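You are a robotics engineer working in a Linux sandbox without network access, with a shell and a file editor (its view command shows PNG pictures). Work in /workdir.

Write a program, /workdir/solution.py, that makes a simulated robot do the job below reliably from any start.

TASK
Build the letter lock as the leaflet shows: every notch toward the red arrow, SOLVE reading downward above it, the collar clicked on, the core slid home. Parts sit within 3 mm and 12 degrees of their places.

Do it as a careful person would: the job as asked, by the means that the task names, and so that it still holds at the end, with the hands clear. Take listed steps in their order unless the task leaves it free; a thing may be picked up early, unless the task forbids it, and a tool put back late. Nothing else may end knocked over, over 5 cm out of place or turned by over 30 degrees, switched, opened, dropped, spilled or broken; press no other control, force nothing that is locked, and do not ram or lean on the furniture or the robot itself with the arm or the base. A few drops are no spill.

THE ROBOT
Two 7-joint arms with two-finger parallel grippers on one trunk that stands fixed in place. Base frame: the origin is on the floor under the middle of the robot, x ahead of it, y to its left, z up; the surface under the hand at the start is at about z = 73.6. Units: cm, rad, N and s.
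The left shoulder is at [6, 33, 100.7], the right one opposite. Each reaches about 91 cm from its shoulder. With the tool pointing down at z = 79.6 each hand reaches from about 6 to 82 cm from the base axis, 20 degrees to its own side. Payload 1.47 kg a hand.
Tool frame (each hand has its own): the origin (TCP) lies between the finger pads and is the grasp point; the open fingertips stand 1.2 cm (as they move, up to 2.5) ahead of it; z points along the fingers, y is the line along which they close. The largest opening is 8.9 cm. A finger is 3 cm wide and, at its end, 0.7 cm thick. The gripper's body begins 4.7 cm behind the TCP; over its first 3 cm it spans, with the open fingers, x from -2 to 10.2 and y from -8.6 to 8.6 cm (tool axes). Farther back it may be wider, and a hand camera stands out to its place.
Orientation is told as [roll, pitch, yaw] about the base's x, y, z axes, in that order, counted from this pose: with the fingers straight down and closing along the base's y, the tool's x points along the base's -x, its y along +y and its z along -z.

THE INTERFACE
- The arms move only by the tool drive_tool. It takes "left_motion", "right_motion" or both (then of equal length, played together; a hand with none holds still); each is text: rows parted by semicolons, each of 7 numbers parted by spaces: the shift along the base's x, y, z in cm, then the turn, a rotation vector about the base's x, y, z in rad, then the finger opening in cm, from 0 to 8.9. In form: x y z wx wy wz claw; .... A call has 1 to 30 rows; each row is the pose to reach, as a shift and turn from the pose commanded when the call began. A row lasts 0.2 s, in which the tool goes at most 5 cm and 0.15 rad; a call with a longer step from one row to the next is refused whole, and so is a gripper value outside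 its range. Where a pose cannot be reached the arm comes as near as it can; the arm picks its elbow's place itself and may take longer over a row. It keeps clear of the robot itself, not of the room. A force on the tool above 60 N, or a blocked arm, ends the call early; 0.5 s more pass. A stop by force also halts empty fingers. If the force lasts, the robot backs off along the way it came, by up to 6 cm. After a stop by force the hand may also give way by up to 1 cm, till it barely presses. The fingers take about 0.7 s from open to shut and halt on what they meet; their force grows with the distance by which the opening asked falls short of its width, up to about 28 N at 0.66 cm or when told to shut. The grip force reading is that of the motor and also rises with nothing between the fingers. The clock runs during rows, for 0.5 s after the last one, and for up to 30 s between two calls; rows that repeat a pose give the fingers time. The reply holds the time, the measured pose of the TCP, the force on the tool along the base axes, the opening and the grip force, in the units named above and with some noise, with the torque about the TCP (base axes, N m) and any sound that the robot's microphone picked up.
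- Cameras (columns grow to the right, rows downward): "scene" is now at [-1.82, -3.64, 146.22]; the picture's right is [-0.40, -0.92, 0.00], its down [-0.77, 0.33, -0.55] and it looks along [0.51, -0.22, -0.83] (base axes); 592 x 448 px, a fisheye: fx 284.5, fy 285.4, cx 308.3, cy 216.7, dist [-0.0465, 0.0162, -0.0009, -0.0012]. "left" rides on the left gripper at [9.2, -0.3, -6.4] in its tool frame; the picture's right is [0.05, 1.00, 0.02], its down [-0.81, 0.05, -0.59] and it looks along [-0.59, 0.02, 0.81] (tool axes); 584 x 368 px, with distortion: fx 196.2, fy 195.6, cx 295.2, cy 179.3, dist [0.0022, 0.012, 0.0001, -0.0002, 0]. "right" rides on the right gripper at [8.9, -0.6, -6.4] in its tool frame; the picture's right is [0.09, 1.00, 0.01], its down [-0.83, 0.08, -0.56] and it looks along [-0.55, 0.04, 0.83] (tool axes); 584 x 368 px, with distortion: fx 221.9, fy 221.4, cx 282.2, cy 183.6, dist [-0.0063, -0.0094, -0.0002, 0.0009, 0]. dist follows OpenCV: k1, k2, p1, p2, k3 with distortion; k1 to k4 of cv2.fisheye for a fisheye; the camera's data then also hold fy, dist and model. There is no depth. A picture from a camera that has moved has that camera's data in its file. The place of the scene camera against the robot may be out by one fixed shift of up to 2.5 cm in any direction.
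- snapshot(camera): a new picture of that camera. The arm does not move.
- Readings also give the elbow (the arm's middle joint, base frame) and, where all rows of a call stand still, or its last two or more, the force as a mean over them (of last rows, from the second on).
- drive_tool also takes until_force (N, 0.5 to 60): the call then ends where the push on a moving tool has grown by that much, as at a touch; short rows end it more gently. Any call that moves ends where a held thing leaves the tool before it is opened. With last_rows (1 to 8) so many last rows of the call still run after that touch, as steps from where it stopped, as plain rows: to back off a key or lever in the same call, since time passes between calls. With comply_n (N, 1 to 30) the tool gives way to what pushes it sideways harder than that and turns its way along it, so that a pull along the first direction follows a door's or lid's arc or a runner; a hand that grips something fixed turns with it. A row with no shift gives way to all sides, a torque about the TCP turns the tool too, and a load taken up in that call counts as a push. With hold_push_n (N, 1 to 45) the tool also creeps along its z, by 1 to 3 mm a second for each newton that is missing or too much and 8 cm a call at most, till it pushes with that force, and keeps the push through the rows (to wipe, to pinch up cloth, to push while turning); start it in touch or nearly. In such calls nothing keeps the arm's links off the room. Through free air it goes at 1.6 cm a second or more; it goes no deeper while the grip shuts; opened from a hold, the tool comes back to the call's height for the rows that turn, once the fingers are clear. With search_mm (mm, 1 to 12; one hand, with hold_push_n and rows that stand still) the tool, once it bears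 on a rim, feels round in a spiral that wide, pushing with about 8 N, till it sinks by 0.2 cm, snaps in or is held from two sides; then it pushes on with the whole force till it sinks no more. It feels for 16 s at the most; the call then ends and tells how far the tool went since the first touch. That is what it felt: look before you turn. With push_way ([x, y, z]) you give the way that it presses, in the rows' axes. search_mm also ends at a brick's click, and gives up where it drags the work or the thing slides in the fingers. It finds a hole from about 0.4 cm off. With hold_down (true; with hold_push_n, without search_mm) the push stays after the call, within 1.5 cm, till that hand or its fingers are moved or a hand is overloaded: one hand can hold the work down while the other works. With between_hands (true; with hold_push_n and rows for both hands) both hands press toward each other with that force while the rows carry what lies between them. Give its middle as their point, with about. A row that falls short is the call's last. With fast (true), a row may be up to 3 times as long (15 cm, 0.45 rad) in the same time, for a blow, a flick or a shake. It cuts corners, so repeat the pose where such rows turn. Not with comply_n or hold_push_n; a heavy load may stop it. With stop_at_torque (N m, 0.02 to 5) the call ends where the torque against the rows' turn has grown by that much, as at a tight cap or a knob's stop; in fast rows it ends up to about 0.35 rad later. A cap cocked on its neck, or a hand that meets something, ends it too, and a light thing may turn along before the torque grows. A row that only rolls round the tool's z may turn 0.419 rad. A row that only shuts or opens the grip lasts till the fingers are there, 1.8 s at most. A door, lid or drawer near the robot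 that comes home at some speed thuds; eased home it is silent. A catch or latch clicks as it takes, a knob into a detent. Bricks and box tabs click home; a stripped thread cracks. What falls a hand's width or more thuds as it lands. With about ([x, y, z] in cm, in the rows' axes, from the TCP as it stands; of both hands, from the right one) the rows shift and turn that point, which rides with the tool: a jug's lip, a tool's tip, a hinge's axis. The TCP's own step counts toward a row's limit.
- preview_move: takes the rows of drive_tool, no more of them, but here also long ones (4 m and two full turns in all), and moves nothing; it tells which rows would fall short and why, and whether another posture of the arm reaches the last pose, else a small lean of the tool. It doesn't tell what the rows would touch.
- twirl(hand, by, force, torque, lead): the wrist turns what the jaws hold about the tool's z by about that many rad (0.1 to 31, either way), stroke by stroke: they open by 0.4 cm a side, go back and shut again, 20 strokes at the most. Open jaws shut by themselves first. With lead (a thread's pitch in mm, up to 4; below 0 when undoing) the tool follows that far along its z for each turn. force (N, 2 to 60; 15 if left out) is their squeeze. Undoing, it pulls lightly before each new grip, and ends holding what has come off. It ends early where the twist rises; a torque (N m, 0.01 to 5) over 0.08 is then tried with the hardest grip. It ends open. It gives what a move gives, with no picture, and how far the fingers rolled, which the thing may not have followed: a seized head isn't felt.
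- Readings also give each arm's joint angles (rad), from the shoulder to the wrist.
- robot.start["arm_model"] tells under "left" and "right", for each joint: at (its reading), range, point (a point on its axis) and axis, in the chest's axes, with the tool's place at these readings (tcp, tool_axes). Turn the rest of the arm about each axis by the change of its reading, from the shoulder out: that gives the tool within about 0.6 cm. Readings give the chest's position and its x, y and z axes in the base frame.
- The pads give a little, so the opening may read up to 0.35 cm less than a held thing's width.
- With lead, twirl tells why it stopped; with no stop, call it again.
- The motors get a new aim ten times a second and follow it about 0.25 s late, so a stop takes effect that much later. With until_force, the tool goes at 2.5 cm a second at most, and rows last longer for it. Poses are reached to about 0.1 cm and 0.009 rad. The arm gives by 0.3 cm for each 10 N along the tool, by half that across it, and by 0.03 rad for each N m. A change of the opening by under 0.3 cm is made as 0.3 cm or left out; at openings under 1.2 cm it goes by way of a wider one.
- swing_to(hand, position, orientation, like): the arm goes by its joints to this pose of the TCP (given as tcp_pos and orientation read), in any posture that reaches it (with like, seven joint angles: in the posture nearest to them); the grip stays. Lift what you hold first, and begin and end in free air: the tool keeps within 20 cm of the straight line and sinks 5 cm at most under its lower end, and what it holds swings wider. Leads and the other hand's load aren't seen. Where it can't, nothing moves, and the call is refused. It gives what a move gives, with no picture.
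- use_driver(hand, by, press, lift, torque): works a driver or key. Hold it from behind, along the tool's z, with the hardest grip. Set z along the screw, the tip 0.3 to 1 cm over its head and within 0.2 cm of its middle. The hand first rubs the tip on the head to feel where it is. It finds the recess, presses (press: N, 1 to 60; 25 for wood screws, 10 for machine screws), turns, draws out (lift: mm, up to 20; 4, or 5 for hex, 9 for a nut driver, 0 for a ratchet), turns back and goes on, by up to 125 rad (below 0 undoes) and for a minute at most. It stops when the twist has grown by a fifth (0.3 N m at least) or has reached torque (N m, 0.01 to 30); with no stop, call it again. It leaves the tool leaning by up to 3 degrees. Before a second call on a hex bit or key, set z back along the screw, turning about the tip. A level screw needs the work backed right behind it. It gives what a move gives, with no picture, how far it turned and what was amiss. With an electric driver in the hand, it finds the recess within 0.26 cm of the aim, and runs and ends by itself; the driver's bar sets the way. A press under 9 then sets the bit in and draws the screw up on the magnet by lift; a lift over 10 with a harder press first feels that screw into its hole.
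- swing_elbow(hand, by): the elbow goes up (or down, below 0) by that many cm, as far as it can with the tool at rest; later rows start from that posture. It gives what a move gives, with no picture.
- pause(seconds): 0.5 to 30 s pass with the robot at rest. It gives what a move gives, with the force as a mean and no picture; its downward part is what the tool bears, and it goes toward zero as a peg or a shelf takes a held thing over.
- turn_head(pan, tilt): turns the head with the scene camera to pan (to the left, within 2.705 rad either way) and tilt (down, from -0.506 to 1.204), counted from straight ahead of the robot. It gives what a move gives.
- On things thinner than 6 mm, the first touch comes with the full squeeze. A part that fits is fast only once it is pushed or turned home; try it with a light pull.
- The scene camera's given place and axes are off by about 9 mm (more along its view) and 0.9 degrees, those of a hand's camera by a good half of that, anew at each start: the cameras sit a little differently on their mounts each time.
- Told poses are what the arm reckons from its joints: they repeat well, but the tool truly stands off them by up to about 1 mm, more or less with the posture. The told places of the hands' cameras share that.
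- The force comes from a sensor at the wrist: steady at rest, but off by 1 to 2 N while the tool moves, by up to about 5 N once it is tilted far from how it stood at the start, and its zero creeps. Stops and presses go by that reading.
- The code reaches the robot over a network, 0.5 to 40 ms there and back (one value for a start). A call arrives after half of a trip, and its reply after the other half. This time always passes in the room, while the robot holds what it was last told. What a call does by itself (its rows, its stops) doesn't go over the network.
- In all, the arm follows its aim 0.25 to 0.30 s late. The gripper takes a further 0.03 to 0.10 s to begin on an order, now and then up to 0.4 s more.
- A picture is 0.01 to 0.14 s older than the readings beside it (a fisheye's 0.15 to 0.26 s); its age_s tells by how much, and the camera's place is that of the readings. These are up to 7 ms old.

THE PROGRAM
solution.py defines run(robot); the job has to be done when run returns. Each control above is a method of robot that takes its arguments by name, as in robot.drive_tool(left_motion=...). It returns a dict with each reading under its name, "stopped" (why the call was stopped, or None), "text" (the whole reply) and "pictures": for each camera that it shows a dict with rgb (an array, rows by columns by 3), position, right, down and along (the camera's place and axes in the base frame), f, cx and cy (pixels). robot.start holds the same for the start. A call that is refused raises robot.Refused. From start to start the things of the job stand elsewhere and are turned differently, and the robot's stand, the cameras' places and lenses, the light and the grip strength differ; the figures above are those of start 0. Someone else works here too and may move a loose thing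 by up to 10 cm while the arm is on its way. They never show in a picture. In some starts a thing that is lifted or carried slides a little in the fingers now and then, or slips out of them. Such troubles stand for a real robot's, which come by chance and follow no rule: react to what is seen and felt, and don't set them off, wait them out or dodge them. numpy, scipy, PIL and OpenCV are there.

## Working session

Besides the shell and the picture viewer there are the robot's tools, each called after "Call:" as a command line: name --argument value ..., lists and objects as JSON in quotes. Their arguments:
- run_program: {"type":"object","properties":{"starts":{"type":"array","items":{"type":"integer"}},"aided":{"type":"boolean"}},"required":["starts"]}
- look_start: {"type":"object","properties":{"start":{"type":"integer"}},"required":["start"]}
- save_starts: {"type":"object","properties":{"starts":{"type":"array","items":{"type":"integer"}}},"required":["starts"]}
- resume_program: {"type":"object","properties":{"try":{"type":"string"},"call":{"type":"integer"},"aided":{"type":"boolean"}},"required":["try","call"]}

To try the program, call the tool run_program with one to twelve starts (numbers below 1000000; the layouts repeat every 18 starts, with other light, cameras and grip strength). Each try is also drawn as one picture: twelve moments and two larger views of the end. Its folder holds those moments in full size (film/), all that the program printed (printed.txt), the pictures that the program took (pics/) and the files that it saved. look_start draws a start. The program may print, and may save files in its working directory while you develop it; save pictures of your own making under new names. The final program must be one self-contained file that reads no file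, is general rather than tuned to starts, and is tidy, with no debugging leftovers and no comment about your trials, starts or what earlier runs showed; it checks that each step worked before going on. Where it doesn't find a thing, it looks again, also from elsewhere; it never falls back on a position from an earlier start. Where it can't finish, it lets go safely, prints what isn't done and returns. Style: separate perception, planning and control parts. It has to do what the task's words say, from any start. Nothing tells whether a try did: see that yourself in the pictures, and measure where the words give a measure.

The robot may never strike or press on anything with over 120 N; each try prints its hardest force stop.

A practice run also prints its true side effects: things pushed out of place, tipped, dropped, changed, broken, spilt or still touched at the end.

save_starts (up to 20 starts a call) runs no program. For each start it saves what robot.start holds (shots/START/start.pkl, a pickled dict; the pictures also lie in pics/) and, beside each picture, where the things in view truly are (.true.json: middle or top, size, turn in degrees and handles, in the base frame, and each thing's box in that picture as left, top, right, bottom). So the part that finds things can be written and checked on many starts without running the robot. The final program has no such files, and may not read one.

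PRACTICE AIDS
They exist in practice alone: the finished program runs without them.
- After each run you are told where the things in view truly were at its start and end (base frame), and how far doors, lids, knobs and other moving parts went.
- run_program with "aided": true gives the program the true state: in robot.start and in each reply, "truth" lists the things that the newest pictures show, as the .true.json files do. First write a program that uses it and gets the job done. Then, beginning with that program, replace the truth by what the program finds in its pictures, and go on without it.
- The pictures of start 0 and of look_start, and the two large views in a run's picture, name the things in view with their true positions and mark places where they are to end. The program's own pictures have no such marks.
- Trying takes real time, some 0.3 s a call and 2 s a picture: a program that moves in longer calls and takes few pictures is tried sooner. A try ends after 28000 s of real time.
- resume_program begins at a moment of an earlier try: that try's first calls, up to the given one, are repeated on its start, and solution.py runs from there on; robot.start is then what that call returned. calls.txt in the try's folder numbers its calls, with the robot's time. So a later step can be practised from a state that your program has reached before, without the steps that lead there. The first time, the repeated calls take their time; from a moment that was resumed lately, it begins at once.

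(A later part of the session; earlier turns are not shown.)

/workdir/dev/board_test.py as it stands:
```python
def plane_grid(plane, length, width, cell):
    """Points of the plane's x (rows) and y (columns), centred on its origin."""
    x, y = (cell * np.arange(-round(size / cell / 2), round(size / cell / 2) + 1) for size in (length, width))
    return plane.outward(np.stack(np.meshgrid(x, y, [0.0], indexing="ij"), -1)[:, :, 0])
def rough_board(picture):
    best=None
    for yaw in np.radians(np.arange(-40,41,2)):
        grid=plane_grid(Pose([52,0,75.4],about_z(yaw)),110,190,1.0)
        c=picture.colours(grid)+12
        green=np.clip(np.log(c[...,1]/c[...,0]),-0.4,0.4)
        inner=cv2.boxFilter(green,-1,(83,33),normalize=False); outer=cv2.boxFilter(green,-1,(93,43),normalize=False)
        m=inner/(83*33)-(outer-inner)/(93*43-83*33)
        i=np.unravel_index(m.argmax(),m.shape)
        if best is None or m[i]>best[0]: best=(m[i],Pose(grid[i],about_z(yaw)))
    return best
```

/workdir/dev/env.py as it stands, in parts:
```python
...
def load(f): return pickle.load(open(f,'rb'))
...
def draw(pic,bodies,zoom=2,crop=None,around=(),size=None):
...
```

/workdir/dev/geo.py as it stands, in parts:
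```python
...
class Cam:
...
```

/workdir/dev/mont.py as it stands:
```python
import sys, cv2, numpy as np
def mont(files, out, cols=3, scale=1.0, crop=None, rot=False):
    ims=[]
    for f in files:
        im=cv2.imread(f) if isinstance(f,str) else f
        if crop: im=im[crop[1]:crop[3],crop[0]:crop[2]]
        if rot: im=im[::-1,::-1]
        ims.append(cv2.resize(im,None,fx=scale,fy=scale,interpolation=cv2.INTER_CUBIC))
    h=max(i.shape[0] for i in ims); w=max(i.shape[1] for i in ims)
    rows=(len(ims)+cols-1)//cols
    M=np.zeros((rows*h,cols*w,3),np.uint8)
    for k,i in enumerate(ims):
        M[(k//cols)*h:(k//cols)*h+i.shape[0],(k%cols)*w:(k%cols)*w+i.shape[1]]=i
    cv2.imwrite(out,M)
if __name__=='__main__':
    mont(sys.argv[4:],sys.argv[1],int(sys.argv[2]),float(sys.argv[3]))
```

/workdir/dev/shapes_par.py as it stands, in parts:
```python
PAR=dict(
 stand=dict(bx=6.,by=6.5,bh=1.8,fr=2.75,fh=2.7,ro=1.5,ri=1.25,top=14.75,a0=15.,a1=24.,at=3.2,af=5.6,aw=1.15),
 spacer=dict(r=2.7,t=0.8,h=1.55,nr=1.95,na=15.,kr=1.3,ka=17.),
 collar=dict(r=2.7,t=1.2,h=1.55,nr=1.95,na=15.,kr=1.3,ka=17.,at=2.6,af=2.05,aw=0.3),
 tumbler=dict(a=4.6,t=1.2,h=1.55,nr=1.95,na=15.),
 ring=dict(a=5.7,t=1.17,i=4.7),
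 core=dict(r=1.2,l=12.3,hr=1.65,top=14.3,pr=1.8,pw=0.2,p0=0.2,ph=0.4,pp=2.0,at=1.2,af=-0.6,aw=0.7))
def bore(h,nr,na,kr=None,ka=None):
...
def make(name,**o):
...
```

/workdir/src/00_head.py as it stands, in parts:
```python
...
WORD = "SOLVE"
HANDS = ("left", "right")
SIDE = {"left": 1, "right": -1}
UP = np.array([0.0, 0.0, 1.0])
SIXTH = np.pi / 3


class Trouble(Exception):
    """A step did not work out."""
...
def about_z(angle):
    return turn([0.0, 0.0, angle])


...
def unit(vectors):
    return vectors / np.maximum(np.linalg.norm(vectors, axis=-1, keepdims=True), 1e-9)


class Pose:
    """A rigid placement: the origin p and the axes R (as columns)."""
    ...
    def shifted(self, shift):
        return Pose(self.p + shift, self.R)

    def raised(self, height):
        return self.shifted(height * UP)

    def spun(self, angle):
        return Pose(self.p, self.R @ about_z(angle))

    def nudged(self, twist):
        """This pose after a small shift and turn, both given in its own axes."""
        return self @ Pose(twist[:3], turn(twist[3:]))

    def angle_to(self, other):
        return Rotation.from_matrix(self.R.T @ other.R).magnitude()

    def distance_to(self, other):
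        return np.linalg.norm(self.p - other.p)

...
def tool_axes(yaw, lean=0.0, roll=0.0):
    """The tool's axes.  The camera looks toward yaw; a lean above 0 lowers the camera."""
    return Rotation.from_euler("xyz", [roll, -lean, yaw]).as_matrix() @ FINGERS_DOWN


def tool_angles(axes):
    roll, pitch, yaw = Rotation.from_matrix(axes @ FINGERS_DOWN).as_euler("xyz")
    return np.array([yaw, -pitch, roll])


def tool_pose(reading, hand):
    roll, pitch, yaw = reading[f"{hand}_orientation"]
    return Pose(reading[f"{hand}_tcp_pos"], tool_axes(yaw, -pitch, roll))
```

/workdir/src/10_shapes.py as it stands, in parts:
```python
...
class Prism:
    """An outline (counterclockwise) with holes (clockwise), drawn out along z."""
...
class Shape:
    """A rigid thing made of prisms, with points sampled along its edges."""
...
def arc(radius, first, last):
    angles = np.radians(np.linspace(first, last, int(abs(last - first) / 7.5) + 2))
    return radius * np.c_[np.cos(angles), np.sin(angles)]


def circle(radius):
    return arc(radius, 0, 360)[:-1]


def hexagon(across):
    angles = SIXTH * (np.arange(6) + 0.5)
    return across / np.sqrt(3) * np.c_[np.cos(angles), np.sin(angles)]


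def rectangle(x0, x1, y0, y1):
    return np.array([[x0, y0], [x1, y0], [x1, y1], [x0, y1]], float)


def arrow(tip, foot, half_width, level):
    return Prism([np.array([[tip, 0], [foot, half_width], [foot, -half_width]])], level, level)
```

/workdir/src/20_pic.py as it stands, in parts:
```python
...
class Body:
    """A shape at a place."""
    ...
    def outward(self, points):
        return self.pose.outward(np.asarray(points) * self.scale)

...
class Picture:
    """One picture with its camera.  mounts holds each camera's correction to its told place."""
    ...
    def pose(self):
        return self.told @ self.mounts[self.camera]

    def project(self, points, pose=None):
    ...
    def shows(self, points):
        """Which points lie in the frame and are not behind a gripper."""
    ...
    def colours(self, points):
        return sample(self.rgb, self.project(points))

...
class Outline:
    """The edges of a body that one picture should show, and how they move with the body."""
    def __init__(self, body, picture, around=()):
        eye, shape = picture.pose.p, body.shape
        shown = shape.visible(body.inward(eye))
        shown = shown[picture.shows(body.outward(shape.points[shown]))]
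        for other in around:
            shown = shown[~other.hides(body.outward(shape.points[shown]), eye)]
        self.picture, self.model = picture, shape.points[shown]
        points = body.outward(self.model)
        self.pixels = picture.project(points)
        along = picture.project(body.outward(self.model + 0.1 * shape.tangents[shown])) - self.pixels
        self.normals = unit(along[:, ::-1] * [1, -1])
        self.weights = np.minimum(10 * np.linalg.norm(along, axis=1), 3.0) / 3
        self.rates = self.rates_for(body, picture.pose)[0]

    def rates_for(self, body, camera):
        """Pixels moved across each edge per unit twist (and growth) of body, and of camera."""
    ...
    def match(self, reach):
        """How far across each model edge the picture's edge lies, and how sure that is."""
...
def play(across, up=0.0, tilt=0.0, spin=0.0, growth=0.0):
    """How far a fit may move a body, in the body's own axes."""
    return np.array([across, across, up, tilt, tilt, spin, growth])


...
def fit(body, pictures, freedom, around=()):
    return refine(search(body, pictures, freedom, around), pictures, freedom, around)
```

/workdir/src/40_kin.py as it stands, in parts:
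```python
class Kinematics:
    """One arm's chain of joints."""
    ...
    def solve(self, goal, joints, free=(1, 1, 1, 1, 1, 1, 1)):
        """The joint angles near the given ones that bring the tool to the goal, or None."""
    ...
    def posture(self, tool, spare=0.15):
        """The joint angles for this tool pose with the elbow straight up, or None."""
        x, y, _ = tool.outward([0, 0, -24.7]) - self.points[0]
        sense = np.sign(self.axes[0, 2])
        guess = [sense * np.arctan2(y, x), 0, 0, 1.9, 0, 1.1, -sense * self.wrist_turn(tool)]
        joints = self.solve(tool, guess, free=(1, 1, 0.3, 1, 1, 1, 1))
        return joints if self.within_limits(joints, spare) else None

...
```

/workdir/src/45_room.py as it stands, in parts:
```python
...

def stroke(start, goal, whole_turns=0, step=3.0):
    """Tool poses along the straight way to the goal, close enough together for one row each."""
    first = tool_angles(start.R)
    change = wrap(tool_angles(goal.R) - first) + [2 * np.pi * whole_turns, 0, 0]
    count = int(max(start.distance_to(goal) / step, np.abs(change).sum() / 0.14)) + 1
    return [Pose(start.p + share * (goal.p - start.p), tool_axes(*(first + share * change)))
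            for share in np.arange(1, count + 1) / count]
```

Call:
run_program --starts '[0]' --aided true

```text
start 0: the program ran to its end; ended at 323 s after 208 calls; force stops 0; side effects: none; picture: runs/008_start0/film.png
truly, at the start (base frame, cm): lock stand middle [43.2, -21.5, 82.1], turned 170.0 degrees; spacer ring middle [36.8, 12.6, 75.0], turned 93.0 degrees; brass tumbler middle [46.2, 26.8, 75.1], turned 75.0 degrees; letter ring middle [37.0, -37.5, 75.6], turned 137.0 degrees; spacer ring middle [45.8, 13.5, 75.4], turned 126.0 degrees; brass tumbler middle [42.8, 22.0, 75.6], turned -101.0 degrees; letter ring middle [39.4, -53.3, 75.6], turned 53.0 degrees; spacer ring middle [26.5, -49.9, 75.4], turned 115.0 degrees; brass tumbler middle [54.0, 12.4, 75.6], turned 162.0 degrees; letter ring middle [39.2, -44.4, 75.6], turned 162.0 degrees; spacer ring middle [54.7, -1.6, 75.4], turned 174.0 degrees; brass tumbler middle [39.5, -0.2, 75.6], turned 8.0 degrees; letter ring middle [46.7, -46.1, 75.6], turned -84.0 degrees; spacer ring middle [64.5, 8.4, 75.4], turned -164.0 degrees; brass tumbler middle [70.0, 18.0, 75.6], turned -96.0 degrees; letter ring middle [52.5, -38.6, 75.6], turned -73.0 degrees
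truly, at the end (base frame, cm): lock stand middle [43.2, -21.5, 82.1], turned 170.0 degrees; spacer ring middle [36.8, 12.6, 75.0], turned 93.0 degrees; brass tumbler middle [46.2, 26.8, 75.1], turned 75.0 degrees; letter ring middle [37.0, -37.5, 75.6], turned 137.0 degrees; spacer ring middle [45.8, 13.5, 75.4], turned 126.0 degrees; brass tumbler middle [42.8, 22.0, 75.6], turned -101.0 degrees; letter ring middle [39.4, -53.3, 75.6], turned 53.0 degrees; spacer ring middle [26.5, -49.9, 75.4], turned 115.0 degrees; brass tumbler middle [54.0, 12.4, 75.6], turned 162.0 degrees; letter ring middle [39.2, -44.4, 75.6], turned 162.0 degrees; spacer ring middle [54.7, -1.6, 75.4], turned 174.0 degrees; brass tumbler middle [39.5, -0.2, 75.6], turned 8.0 degrees; letter ring middle [46.7, -46.1, 75.6], turned -84.0 degrees; spacer ring middle [64.5, 8.4, 75.4], turned -164.0 degrees; brass tumbler middle [70.0, 18.0, 75.6], turned -96.0 degrees; letter ring middle [52.5, -38.6, 75.6], turned -73.0 degrees
swing left [-0.05 -0.73  0.03  2.39  0.02  1.48  1.92] [ 0.   -0.72  0.    2.39  0.    1.48  1.94] 5.8
swing right [-0.03 -0.72  0.02  2.39  0.02  1.48  1.92] [-0.   -0.72 -0.    2.39  0.    1.48  1.94] 11.5
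settle [0.02 0.   0.05] 0.001
stand 6
settle [-0.01 -0.01  0.02] 0.0
core 3
settle [-0.03 -0.03  0.  ] 0.0022
core 4
settle [-0.04 -0.02 -0.01] 0.0
collar 4
settle [-0.02 -0.02  0.01] 0.0
spacer 6
settle [-0.02 -0.03 -0.01] 0.0
tumbler 6
settle [-0.03  0.   -0.07] 0.0
ring 8
swing right [-0.03 -0.72  0.02  2.39  0.01  1.48  1.93] [-0.   -0.72 -0.    2.39  0.    1.48  1.94] 304.2
swing [ 0.01  0.05 -0.06] [-0.002  0.001  0.001]
0 0 0 0 0 0 8.9 [ 0.01  0.04 -0.04] [-0.002  0.001  0.003]
0 0 0 0 0 0 8.9 [ 0.01  0.04 -0.04] [-0.002  0.001  0.003]
0.01 0 0 0 0 0 8.9 [ 0.01  0.04 -0.04] [-0.002  0.001  0.003]
-0.01 0 0 0 0 0 8.9 [ 0.01  0.04 -0.04] [-0.002  0.001  0.003]
0.01 0 0 0 0 0 8.9 [ 0.01  0.04 -0.04] [-0.002  0.001  0.003]
-0.01 0 0 0 0 0 8.9 [ 0.01  0.04 -0.04] [-0.002  0.001  0.003]
0.05 0 0 0 0 0 8.9 [ 0.01  0.04 -0.04] [-0.002  0.001  0.003]
0.05 0 0 0 0 0 8.9 [ 0.11  0.   -0.04] [-0.001  0.     0.001]
0.05 0 0 0 0 0 8.9 [ 0.1   0.01 -0.04] [-0.002  0.001  0.003]
0.05 0 0 0 0 0 8.9 [ 0.2  -0.05 -0.06] [-0.002  0.001  0.001]
0 0 -0.3 0 0 0 8.9 [ 0.23 -0.05 -0.27] [-0.002  0.001  0.003]
0 0 -0.3 0 0 0 8.9 [ 0.18 -0.03 -0.58] [-0.002  0.001  0.003]
0 0 -0.3 0 0 0 8.9 [ 0.23 -0.05 -0.88] [-0.002  0.001  0.003]
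0 0 -2 0 0 0 8.9 [ 0.16  0.03 -2.87] [-0.002  0.001  0.003]
0 0 2 0 0 0 8.9 [ 0.12  0.   -0.89] [-0.002  0.001  0.001]
0 0 -2 0 0 0 8.9 [ 0.2  -0.02 -2.88] [-0.002  0.001  0.002]
0 0 2 0 0 0 8.9 [ 0.13  0.01 -0.92] [-0.002  0.001  0.001]
0 0 0 0 0 0 6 [ 0.13  0.01 -0.91] [-0.003 -0.001  0.001]
pause [ 0.13  0.01 -0.91] [-0.002  0.001  0.001]
pause [ 0.13  0.01 -0.91] [-0.002  0.001  0.001]
```

```bash
cd /workdir
sed -i 's/self.picture, self.model = picture, shape.points\[shown\]/self.picture, self.shown, self.model = picture, shown, shape.points[shown]/' src/20_pic.py
cat > dev/measure.py <<'E'
exec(open('dev/env.py').read()); exec(open('dev/shapes_par.py').read())
for n in PAR:
    for k in PAR[n]: PAR[n][k]+=0.0013
S={n:make(n) for n in PAR}
M={'right':Pose().nudged(np.array([0.165,0.1185,-0.016,-0.0016,-0.0042,0.0022]))}
log=load('runs/008_start0/log.pkl'); pics=[Picture(r,'right',M) for r in log]
sc=0.968
def B(k,x,y,a): return Body(S[k],Pose([x,y,75.],about_z(np.radians(a))),sc)
bodies=[B('stand',43.2,-21.5,80),B('core',60.2,-24.5,60),B('collar',56.5,-16,100),B('spacer',54.7,-1.6,84),B('tumbler',39.5,-.2,-82),B('ring',46.7,-46.1,-174),B('ring',52.5,-38.6,-163),B('ring',39.2,-44.4,72),B('ring',37,-37.5,47),B('spacer',45.8,13.5,36),B('tumbler',54,12.4,72)]
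def near(b,p): return np.linalg.norm(b.top-p.pose.p)<(24 if b.shape.name in('stand','core') else 20)
for i,b in enumerate(bodies):
    ps=[p for p in pics if near(b,p)][:8]
    if ps: bodies[i]=fit(b,ps,play(.5,0.1,0,0.3))
keys=[(n,k) for n in PAR for k in PAR[n]]
nb,npic=len(bodies),len(pics); told=[p.told for p in pics]; jit=np.zeros((npic,6))
sig=np.r_[[.5]*3,[.01]*3,np.tile([.5,.5,0,0,0,.2],nb),np.tile([.05]*3+[.0015]*3,npic),[5 if k in('a0','a1','na','ka') else .2 for n,k in keys],.5]
for it,reach in enumerate([2.5,2,2,1.5,1.5,1,1,.7,.7]):
    D={}
    for n,k in keys:
        q=make(n,**{k:PAR[n][k]+1e-5}).points
        D[n,k]=(q-S[n].points)/1e-5 if q.shape==S[n].points.shape else 0*S[n].points
    H=np.eye(len(sig)); g=np.zeros(len(sig)); o0=6+6*nb; g[o0:o0+6*npic]=-jit.ravel()/sig[o0:o0+6*npic]; res=[]
    for j,p in enumerate(pics):
        for i,b in enumerate(bodies):
            if not near(b,p): continue
            o=Outline(b,p,[a for a in bodies[:2] if a is not b])
            if len(o.model)<20: continue
            gap,w=o.match(reach); rb,rc,_=o.rates_for(b,p.pose); J=np.zeros((len(gap),len(sig)))
            J[:,:6]=rc; J[:,6+6*i:12+6*i]=rb[:,:6]; J[:,o0+6*j:o0+6*j+6]=rc; J[:,-1]=rb[:,2]
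            for m,(n,k) in enumerate(keys):
                if n==b.shape.name: J[:,o0+6*npic+m]=(D[n,k][o.shown]*rb[:,:3]).sum(1)*sc
            J*=sig; W=J.T*w/(1+(gap/(.7*reach))**2)**2; H+=W@J; g+=W@gap; res.append(gap[w>.2])
    x=np.linalg.solve(H,g)*sig
    M['right']=M['right'].nudged(x[:6]); jit+=x[o0:o0+6*npic].reshape(-1,6)
    for j,p in enumerate(pics): p.told=told[j].nudged(jit[j])
    for m,(n,k) in enumerate(keys): PAR[n][k]+=x[o0+6*npic+m]
    S={n:make(n) for n in PAR}
    bodies=[Body(S[b.shape.name],b.pose.nudged(x[6+6*i:12+6*i]).raised(x[-1]),sc) for i,b in enumerate(bodies)]
    print(it,np.median(np.abs(np.concatenate(res))).round(3),end=' ')
print('\nmount',M['right'].p,Rotation.from_matrix(M['right'].R).as_rotvec(),'jit',jit.std(0)*[1,1,1,1000,1000,1000])
for n in PAR: print(n,{k:round(float(v),3) for k,v in PAR[n].items()})
for b in bodies[:6]: print(b.shape.name,b.pose.p,np.degrees(b.pose.yaw).round(1))
ims=[]
for j,(r,p) in enumerate(zip(log,pics)):
    b=[b for b in bodies if b.shape.name==r['name']][0]; ims.append(draw(p,[b],crop=b,size=450))
mont([ims[i] for i in (0,4,6,9,10,11,13,15,19,23,27,34)],'pics/a.png',4)
pickle.dump(([(b.shape.name,b.pose.p,b.pose.R) for b in bodies],[(p.pose.p,p.pose.R) for p in pics]),open('dev/meas.pkl','wb'))
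E
time python3 dev/measure.py
```

```text
0 0.49 1 0.257 2 0.235 3 0.221 4 0.217 5 0.203 6 0.198 7 0.193 8 0.194 
mount [ 0.156  0.145 -0.022] [-0.002 -0.002  0.   ] jit [0.019 0.023 0.023 0.463 0.458 0.437]
stand {'bx': 5.936, 'by': 6.42, 'bh': 1.958, 'fr': 2.898, 'fh': 2.752, 'ro': 1.492, 'ri': 1.223, 'top': 14.644, 'a0': 13.798, 'a1': 22.507, 'at': 3.22, 'af': 5.608, 'aw': 1.131}
spacer {'r': 2.698, 't': 0.78, 'h': 1.561, 'nr': 2.035, 'na': 14.823, 'kr': 1.265, 'ka': 15.579}
collar {'r': 2.698, 't': 1.194, 'h': 1.554, 'nr': 2.026, 'na': 14.777, 'kr': 1.264, 'ka': 16.03, 'at': 2.615, 'af': 2.006, 'aw': 0.507}
tumbler {'a': 4.578, 't': 1.155, 'h': 1.576, 'nr': 2.054, 'na': 15.612}
ring {'a': 5.693, 't': 1.111, 'i': 4.721}
core {'r': 1.235, 'l': 12.315, 'hr': 1.702, 'top': 14.21, 'pr': 1.739, 'pw': 0.208, 'p0': 0.197, 'ph': 0.437, 'pp': 2.007, 'at': 0.854, 'af': -0.67, 'aw': 0.782}
stand [ 43.187 -21.492  74.957] 80.0
core [ 60.762 -25.186  75.111] 49.0
collar [ 56.914 -16.704  75.018] 109.9
spacer [54.721 -1.573 75.016] 84.0
tumbler [39.515 -0.143 74.981] -81.5
ring [ 46.674 -46.058  74.994] -173.8
real	0m13.469s
user	0m18.654s
sys	0m0.739s
```

View /workdir/pics/a.png

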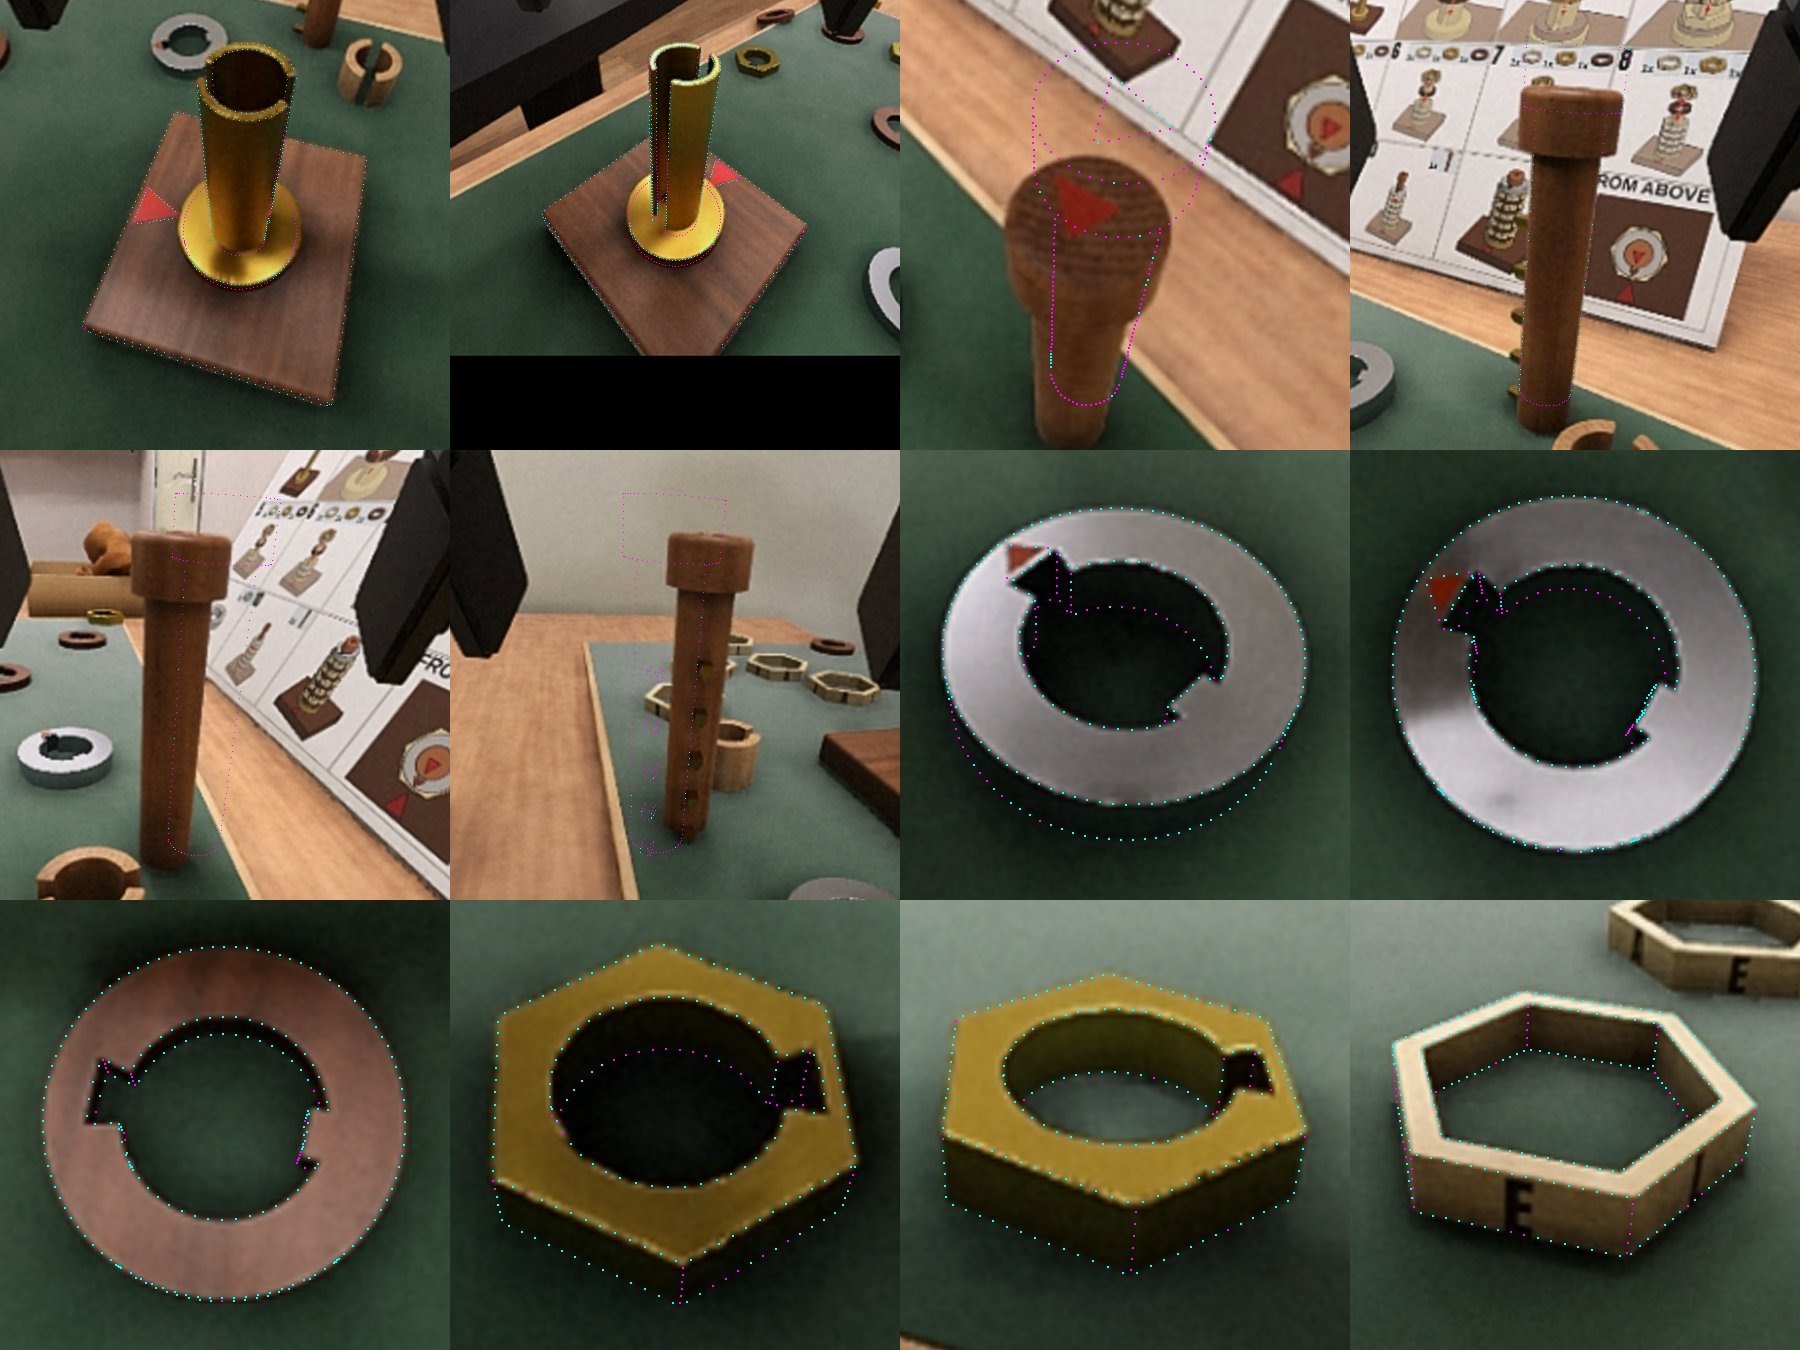

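```bash
cd /workdir && sed -i "s/B('core',60.2,-24.5,60)/B('core',59.6,-24.5,60)/; s/B('collar',56.5,-16,100)/B('collar',56.9,-16.7,110)/" dev/measure.py && sed -i 's/core=dict(r=1.2,l=12.3,hr=1.65,top=14.3,pr=1.8,pw=0.2,p0=0.2,ph=0.4,pp=2.0,at=1.2,af=-0.6,aw=0.7)/core=dict(r=1.15,l=11.6,hr=1.65,top=13.4,pr=1.8,pw=0.2,p0=0.6,ph=0.4,pp=2.0,at=1.,af=-0.4,aw=0.7)/' dev/shapes_par.py && python3 dev/measure.py | grep -E "core|stand" && python3 - <<'E'
exec(open('dev/env.py').read())
B,C=load('dev/meas.pkl'); log=load('runs/008_start0/log.pkl'); pics=[Picture(r,'right',{'right':Pose()}) for r in log]
for p,c in zip(pics,C): p.told=Pose(*c)
rows=[]
for n,p,R in B:
    if n!='ring': continue
    row=[]
    for k in range(6):
        F=Pose(p,R).spun(k*SIXTH); z,y=np.mgrid[1.2:-0.1:65j,-.7:.7:70j]; G=F.outward(np.stack([0*y+2.85,y,z],-1)*.968)
        def area(q):
            u=q.project(G[[0,0,-1],[0,-1,0]]); a,b=u[1]-u[0],u[2]-u[0]
            return (a[0]*b[1]-a[1]*b[0])*q.shows(G[::20,::20].reshape(-1,3)).all()
        row.append(max(pics,key=area).colours(G)[...,::-1]*1.8)
    rows.append(np.hstack(row))
L=np.clip(np.vstack(rows),0,255).astype(np.uint8)
a=cv2.imread('pics/a.png')
mont([a[:450,900:1350],a[:450,1350:],a[450:900,450:900],L],'pics/a.png',4)
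# triangulate leaflet / box / board corners
import geo
R='runs/004_start0/x_'
he=np.array([0.156,0.145,-0.022,-0.002,-0.002,0.0])
def ray(n,u,v,h=he):
    c=geo.Cam(load(R+n+'.pkl'),h); return c.p,c.ray([583-u/1.7,367-v/1.7])[0]
def tri(*rs):
    A=sum(np.eye(3)-np.outer(d,d) for p,d in rs); b=sum((np.eye(3)-np.outer(d,d))@p for p,d in rs); return np.linalg.solve(A,b)
def onz(r,z): p,d=r; return p+d*(z-p[2])/d[2]
print('BL',tri(ray('leaf3',331,579),ray('leaf4',1056-993,541),ray('leaf2',312,1031-626)))
print('BR',tri(ray('leaf3',968,611),ray('leaf4',1681-993,601),ray('leaf1',1715-993,1053-626)))
print('TL',tri(ray('leaf3',372,107),ray('leaf4',1076-993,100)))
print('foot back',onz(ray('ring1',1538-993,8),73.6),onz(ray('ring1',1506-993,68),73.6))
print('board',onz(ray('ring0',932,116),75),onz(ray('post0',173,148),75),onz(ray('post1',1886-993,596),75),onz(ray('tu1',477,1045-626,np.zeros(6)),75))
print('box foot',onz(ray('tu1',473,795-626,np.zeros(6)),73.6),onz(ray('post0',76,215),73.6),'top',tri(ray('tu1',470,707-626,np.zeros(6)),ray('post0',28,180)))
E
```

```text
stand {'bx': 5.928, 'by': 6.42, 'bh': 1.98, 'fr': 2.915, 'fh': 2.786, 'ro': 1.491, 'ri': 1.221, 'top': 14.648, 'a0': 13.789, 'a1': 22.499, 'at': 3.201, 'af': 5.615, 'aw': 1.137}
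core {'r': 1.113, 'l': 11.28, 'hr': 1.588, 'top': 13.143, 'pr': 1.756, 'pw': 0.236, 'p0': 0.628, 'ph': 0.398, 'pp': 1.994, 'at': 1.196, 'af': -0.317, 'aw': 0.67}
stand [ 43.186 -21.486  74.972] 80.0
core [ 59.056 -25.591  75.116] 49.5
BL [75.597  8.315 74.126]
BR [ 69.747 -33.361  74.046]
TL [ 89.116   5.184 100.226]
foot back [ 88.324 -35.669  73.6  ] [ 70.273 -33.199  73.6  ]
board [ 54.42  -59.718  75.   ] [72.711 22.432 75.   ] [ 23.446 -52.359  75.   ] [41.602 26.984 75.   ]
box foot [62.724 28.895 73.6  ] [61.911 28.442 73.6  ] top [61.557 28.715 79.398]
```

View /workdir/pics/a.png

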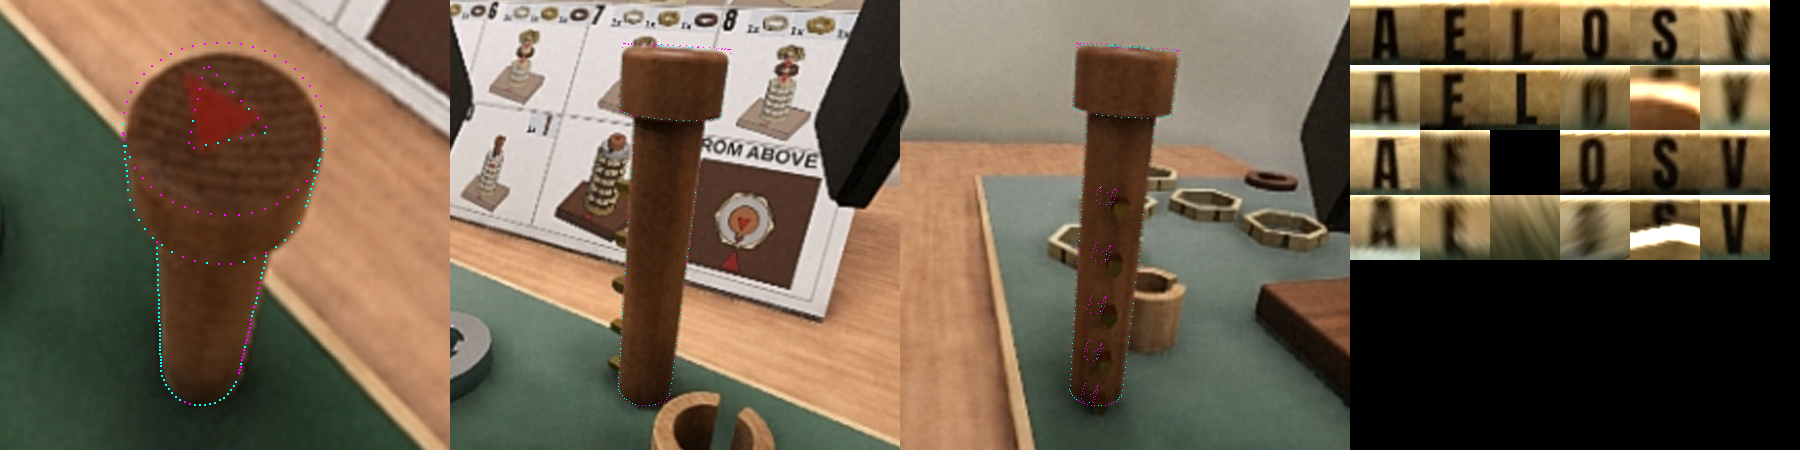

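```bash
cd /workdir && sed -i "s/B('core',59.6,-24.5,60)/B('core',59.05,-25.6,72)/; s/if ps: bodies\[i\]=fit/if ps and i!=1: bodies[i]=fit/; s/play(.5,0.1,0,0.3)/play(.5,0.0,0,0.3)/" dev/measure.py && sed -i 's/l=11.6,hr=1.65,top=13.4,pr=1.8,pw=0.2,p0=0.6,ph=0.4,pp=2.0,at=1.,af=-0.4,aw=0.7/l=11.4,hr=1.6,top=13.05,pr=1.8,pw=0.22,p0=0.3,ph=0.45,pp=2.0,at=1.1,af=-0.4,aw=0.7/' dev/shapes_par.py && python3 dev/measure.py | grep -E "\{|core"  && python3 - <<'E'
exec(open('dev/env.py').read())
B,C=load('dev/meas.pkl'); log=load('runs/008_start0/log.pkl'); pics=[Picture(r,'right',{'right':Pose()}) for r in log]
for p,c in zip(pics,C): p.told=Pose(*c)
F=Pose(*B[1][1:]); ims=[]
x,y=np.mgrid[2:-2:320j,2:-2:320j]
for i in (6,7,8):
    im=np.clip(pics[i].colours(F.outward(np.stack([x,y,0*x+13.1],-1)*.968))[...,::-1]*1.6,0,255).astype(np.uint8); im[::40,::4]=255; im[::4,::40]=255; ims.append(im)
a=cv2.imread('pics/a.png')
mont(ims+[a[:450,1450:1750],a[450:900,550:800]],'pics/b.png',5)
E
```

```text
stand {'bx': 5.917, 'by': 6.411, 'bh': 2.035, 'fr': 2.921, 'fh': 2.844, 'ro': 1.488, 'ri': 1.219, 'top': 14.641, 'a0': 13.691, 'a1': 22.569, 'at': 3.24, 'af': 5.633, 'aw': 1.137}
spacer {'r': 2.695, 't': 0.787, 'h': 1.561, 'nr': 2.031, 'na': 14.845, 'kr': 1.266, 'ka': 15.53}
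collar {'r': 2.701, 't': 1.19, 'h': 1.555, 'nr': 2.028, 'na': 14.76, 'kr': 1.263, 'ka': 16.014, 'at': 2.621, 'af': 2.007, 'aw': 0.507}
tumbler {'a': 4.575, 't': 1.144, 'h': 1.572, 'nr': 2.051, 'na': 15.618}
ring {'a': 5.687, 't': 1.106, 'i': 4.716}
core {'r': 1.115, 'l': 11.383, 'hr': 1.586, 'top': 13.018, 'pr': 1.863, 'pw': 0.245, 'p0': 0.381, 'ph': 0.33, 'pp': 2.018, 'at': 1.071, 'af': -0.369, 'aw': 0.628}
core [ 59.055 -25.597  75.014] 68.4
```

View /workdir/pics/b.png

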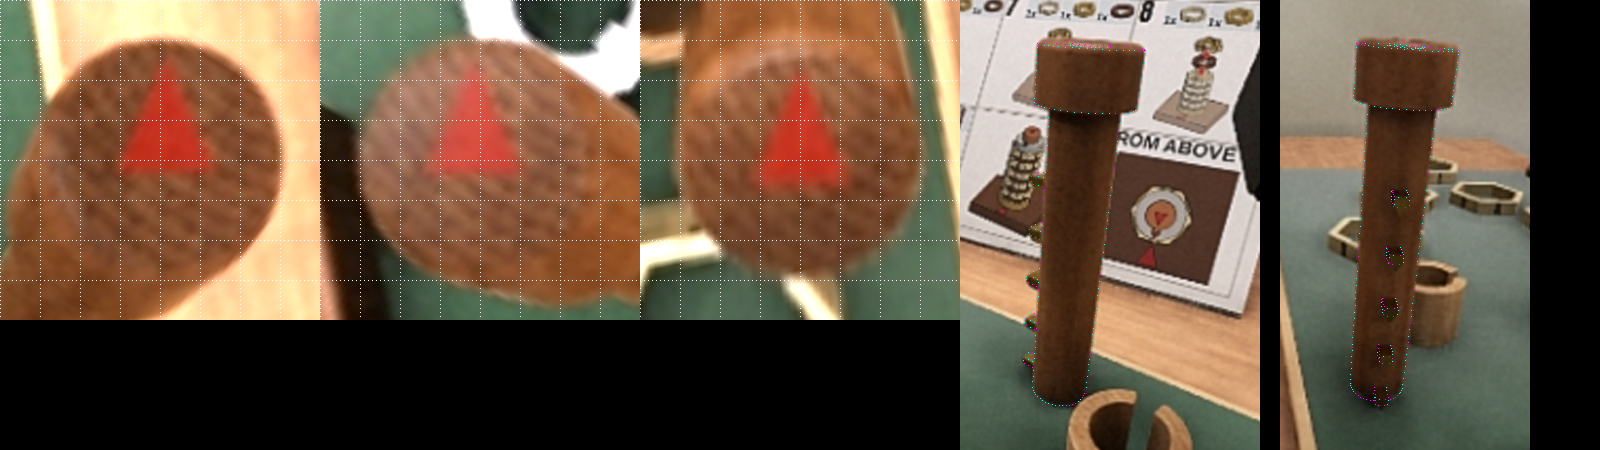

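```bash
cd /workdir && cat >> src/10_shapes.py <<'E'
def bore(keyed):
    """The hole of a part that goes on the post: a notch in front and maybe a key behind."""
    back = [arc(1.565, 15, 164), arc(1.265, 164, 196), arc(1.565, 196, 345)] if keyed else [arc(1.57, 15, 345)]
    return np.vstack([arc(2.04, -15, 15), *back])[::-1]


def split_tube(outer, inner, front, back):
    half = np.vstack([arc(outer, front, 180 - back), arc(inner, 180 - back, front)])
    return [half, half[::-1] * [1, -1]]


POST_RADIUS, POST_TOP, FLANGE_TOP, LAYER, SHAFT = 1.49, 14.66, 2.8, 2.0, 11.4
BOARD_HALF, BOARD_HEIGHT = np.array([16.5, 43.5]), 1.4

STAND = Shape("stand", [Prism([rectangle(-5.93, 5.93, -6.43, 6.43)], 0.04, 1.98, 0.4),
                        Prism([circle(2.91)], 1.98, FLANGE_TOP),
                        Prism(split_tube(POST_RADIUS, 1.215, 14, 22.5), FLANGE_TOP, POST_TOP, 0.3),
                        arrow(3.2, 5.6, 1.14, 2.0)])
SPACER = Shape("spacer", [Prism([circle(2.7), bore(True)], 0, 0.79)])
TUMBLER = Shape("tumbler", [Prism([hexagon(4.58), bore(False)], 0, 1.15)], sides=6)
RING = Shape("letter ring", [Prism([hexagon(5.69), hexagon(4.72)[::-1]], 0, 1.12)], sides=6)
COLLAR = Shape("collar", [Prism([circle(2.7), bore(True)], 0, 1.2), arrow(2.62, 2.12, 0.33, 1.2)])
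CORE = Shape("core", [Prism([circle(1.115)], 0, SHAFT, 0.3), Prism([circle(1.59)], SHAFT, 13.08),
                      arrow(1.3, -0.2, 0.6, 13.18),
                      *(Prism([rectangle(1.0, 1.85, -0.21, 0.21)], 0.35 + z, 0.75 + z, 0.4)
                        for z in LAYER * np.arange(len(WORD)))])
CUP = Shape("cup", [Prism(split_tube(1.8, 1.25, 15, 15), 0, 3.0)])
BOARD = Shape("board", [Prism([rectangle(-16.5, 16.5, -43.5, 43.5)], -BOARD_HEIGHT, 0, 0.7),
                        Prism([rectangle(-16.1, 16.1, -43.1, 43.1)], 0, 0, 0.7)])


E
cat > src/60_control.py <<'E'
# ======================================================================================
# Control
# ======================================================================================

class Rig:
    """The robot, its latest readings and its cameras."""

    def __init__(self, robot):
        self.robot, self.reading = robot, dict(robot.start)
        self.mounts = {camera: Pose() for camera in (*HANDS, "scene")}
        self.arms = {hand: Arm(self, hand) for hand in HANDS}

    def call(self, control, **arguments):
        try:
            reply = getattr(self.robot, control)(**arguments)
        except self.robot.Refused as refusal:
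            raise Trouble(f"{control} was refused: {refusal}") from None
        self.reading.update(reply)
        return reply

    def settle(self):
        self.call("pause", seconds=0.5)

    def look(self, camera):
        self.settle()
        self.call("snapshot", camera=camera)
        return Picture(self.reading, camera, self.mounts)


class Arm:
    """One arm.  aim is the pose last commanded, which the measured pose follows closely."""

    def __init__(self, rig, hand):
        self.rig, self.hand = rig, hand
        self.chain = Kinematics(rig.reading, hand)
        self.aim, self.opening = self.pose, WIDE_OPEN

    @property
    def pose(self):
        return tool_pose(self.rig.reading, self.hand)

    @property
    def joints(self):
        return np.array(self.rig.reading[f"{self.hand}_joint angles"])

    @property
    def gap(self):
        return self.rig.reading[f"{self.hand}_finger_gap"]

    @property
    def force(self):
        return np.array(self.rig.reading[f"{self.hand}_wrist_force"])

    def drive(self, path, **options):
        """Plays the poses as rows and returns the last reply."""
        for first in range(0, len(path), 20):
            start, poses = self.aim, path[first:first + 20]
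            rows = [[*(pose.p - start.p), *Rotation.from_matrix(pose.R @ start.R.T).as_rotvec(), self.opening]
                    for pose in poses]
            motion = "; ".join(" ".join(f"{value:.4f}" for value in row) for row in rows)
            reply = self.rig.call("drive_tool", **{f"{self.hand}_motion": motion}, **options)
            self.aim = poses[-1]
            if reply["stopped"]:
                way = unit(poses[-1].p - start.p)
                self.aim = self.aim.shifted(way * (way @ (self.pose.p - self.aim.p)))
                if self.aim.distance_to(self.pose) > 0.3 or self.aim.angle_to(self.pose) > 0.02:
                    self.aim = self.pose
                break
        return reply

    def move(self, goal, step=3.0, limit=None):
        """Goes straight to the goal through free air; limit is the force that ends the move."""
        reply = self.drive(stroke(self.aim, goal, step), **({"until_force": limit} if limit else {}))
        self.check_arrival(goal, reply)

    def swing(self, goal, joints):
        yaw, lean, roll = tool_angles(goal.R).tolist()
        reply = self.rig.call("swing_to", hand=self.hand, position=goal.p.tolist(),
                              orientation=[roll, -lean, yaw], like=joints.tolist())
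        self.aim = goal
        self.check_arrival(goal, reply)

    def check_arrival(self, goal, reply):
        if self.pose.distance_to(goal) > 0.6 or self.pose.angle_to(goal) > 0.05:
            self.aim = self.pose
            raise Trouble(f"the {self.hand} hand did not arrive ({reply['stopped'] or 'out of reach'})")

    def travel(self, route):
        for goal, joints in route:
            if joints is None:
                self.move(goal)
            else:
                self.swing(goal, joints)

    def set_opening(self, opening):
        self.opening = float(np.clip(opening, 0, WIDE_OPEN))
        return self.drive([self.aim] * 3)


E
python3 - <<'E'
s=open('src/45_room.py').read()
s=s.replace("def stroke(start, goal, whole_turns=0, step=3.0):","def stroke(start, goal, step=3.0):").replace(" + [2 * np.pi * whole_turns, 0, 0]","")
open('src/45_room.py','w').write(s)
s=open('src/00_head.py').read()
s=s.replace("SIXTH = np.pi / 3\n","SIXTH = np.pi / 3\nWIDE_OPEN = 8.9\n")
open('src/00_head.py','w').write(s)
E
cat > dev/collect3.py <<'E'
import pickle
def run(robot):
    rig=Rig(robot); log=[]
    def look(c):
        p=rig.look(c); log.append({k:v for k,v in rig.reading.items() if k not in('truth','text')}); return p
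    home={h:Pose([33,33*SIDE[h],106],tool_axes(-SIDE[h]*1.2)) for h in HANDS}
    for h,a in rig.arms.items(): a.swing(home[h],a.chain.posture(home[h]))
    m,board=rough_board(look('scene'))
    eye=rig.reading['pictures']['scene']['position']; d=board.p-eye
    rig.call('turn_head',pan=float(np.arctan2(d[1],d[0])),tilt=float(np.arctan2(-d[2],np.hypot(*d[:2]))))
    m,board=rough_board(look('scene'))
    for h,a in rig.arms.items():
        sd=SIDE[h]; look(h)
        for v,yaw,lean in ((42,-1.57,-.35),(24,-1.57,-.35),(20,-1.57,.35),(8,-1.57,-.2),(2,1.57,-.35),(28,1.57,-.3)):
            for back in (0,4,8,12,16):
                R=tool_axes(board.yaw+sd*yaw,lean); p=board.outward([-back,sd*v,0])-R@[8.9,0,-6.2]; p[2]=97
                q=a.chain.posture(Pose(p,R))
                if q is not None and q[3]>0.7:
                    try: a.swing(Pose(p,R),q); look(h)
                    except Trouble as e: print(e)
                    break
        a.swing(home[h],a.chain.posture(home[h]))
    pickle.dump(log,open('log.pkl','wb'))
E
cat src/00_head.py src/10_shapes.py src/20_pic.py dev/board_test.py src/40_kin.py src/45_room.py src/60_control.py dev/collect3.py > solution.py
```

```text
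(no output)
```

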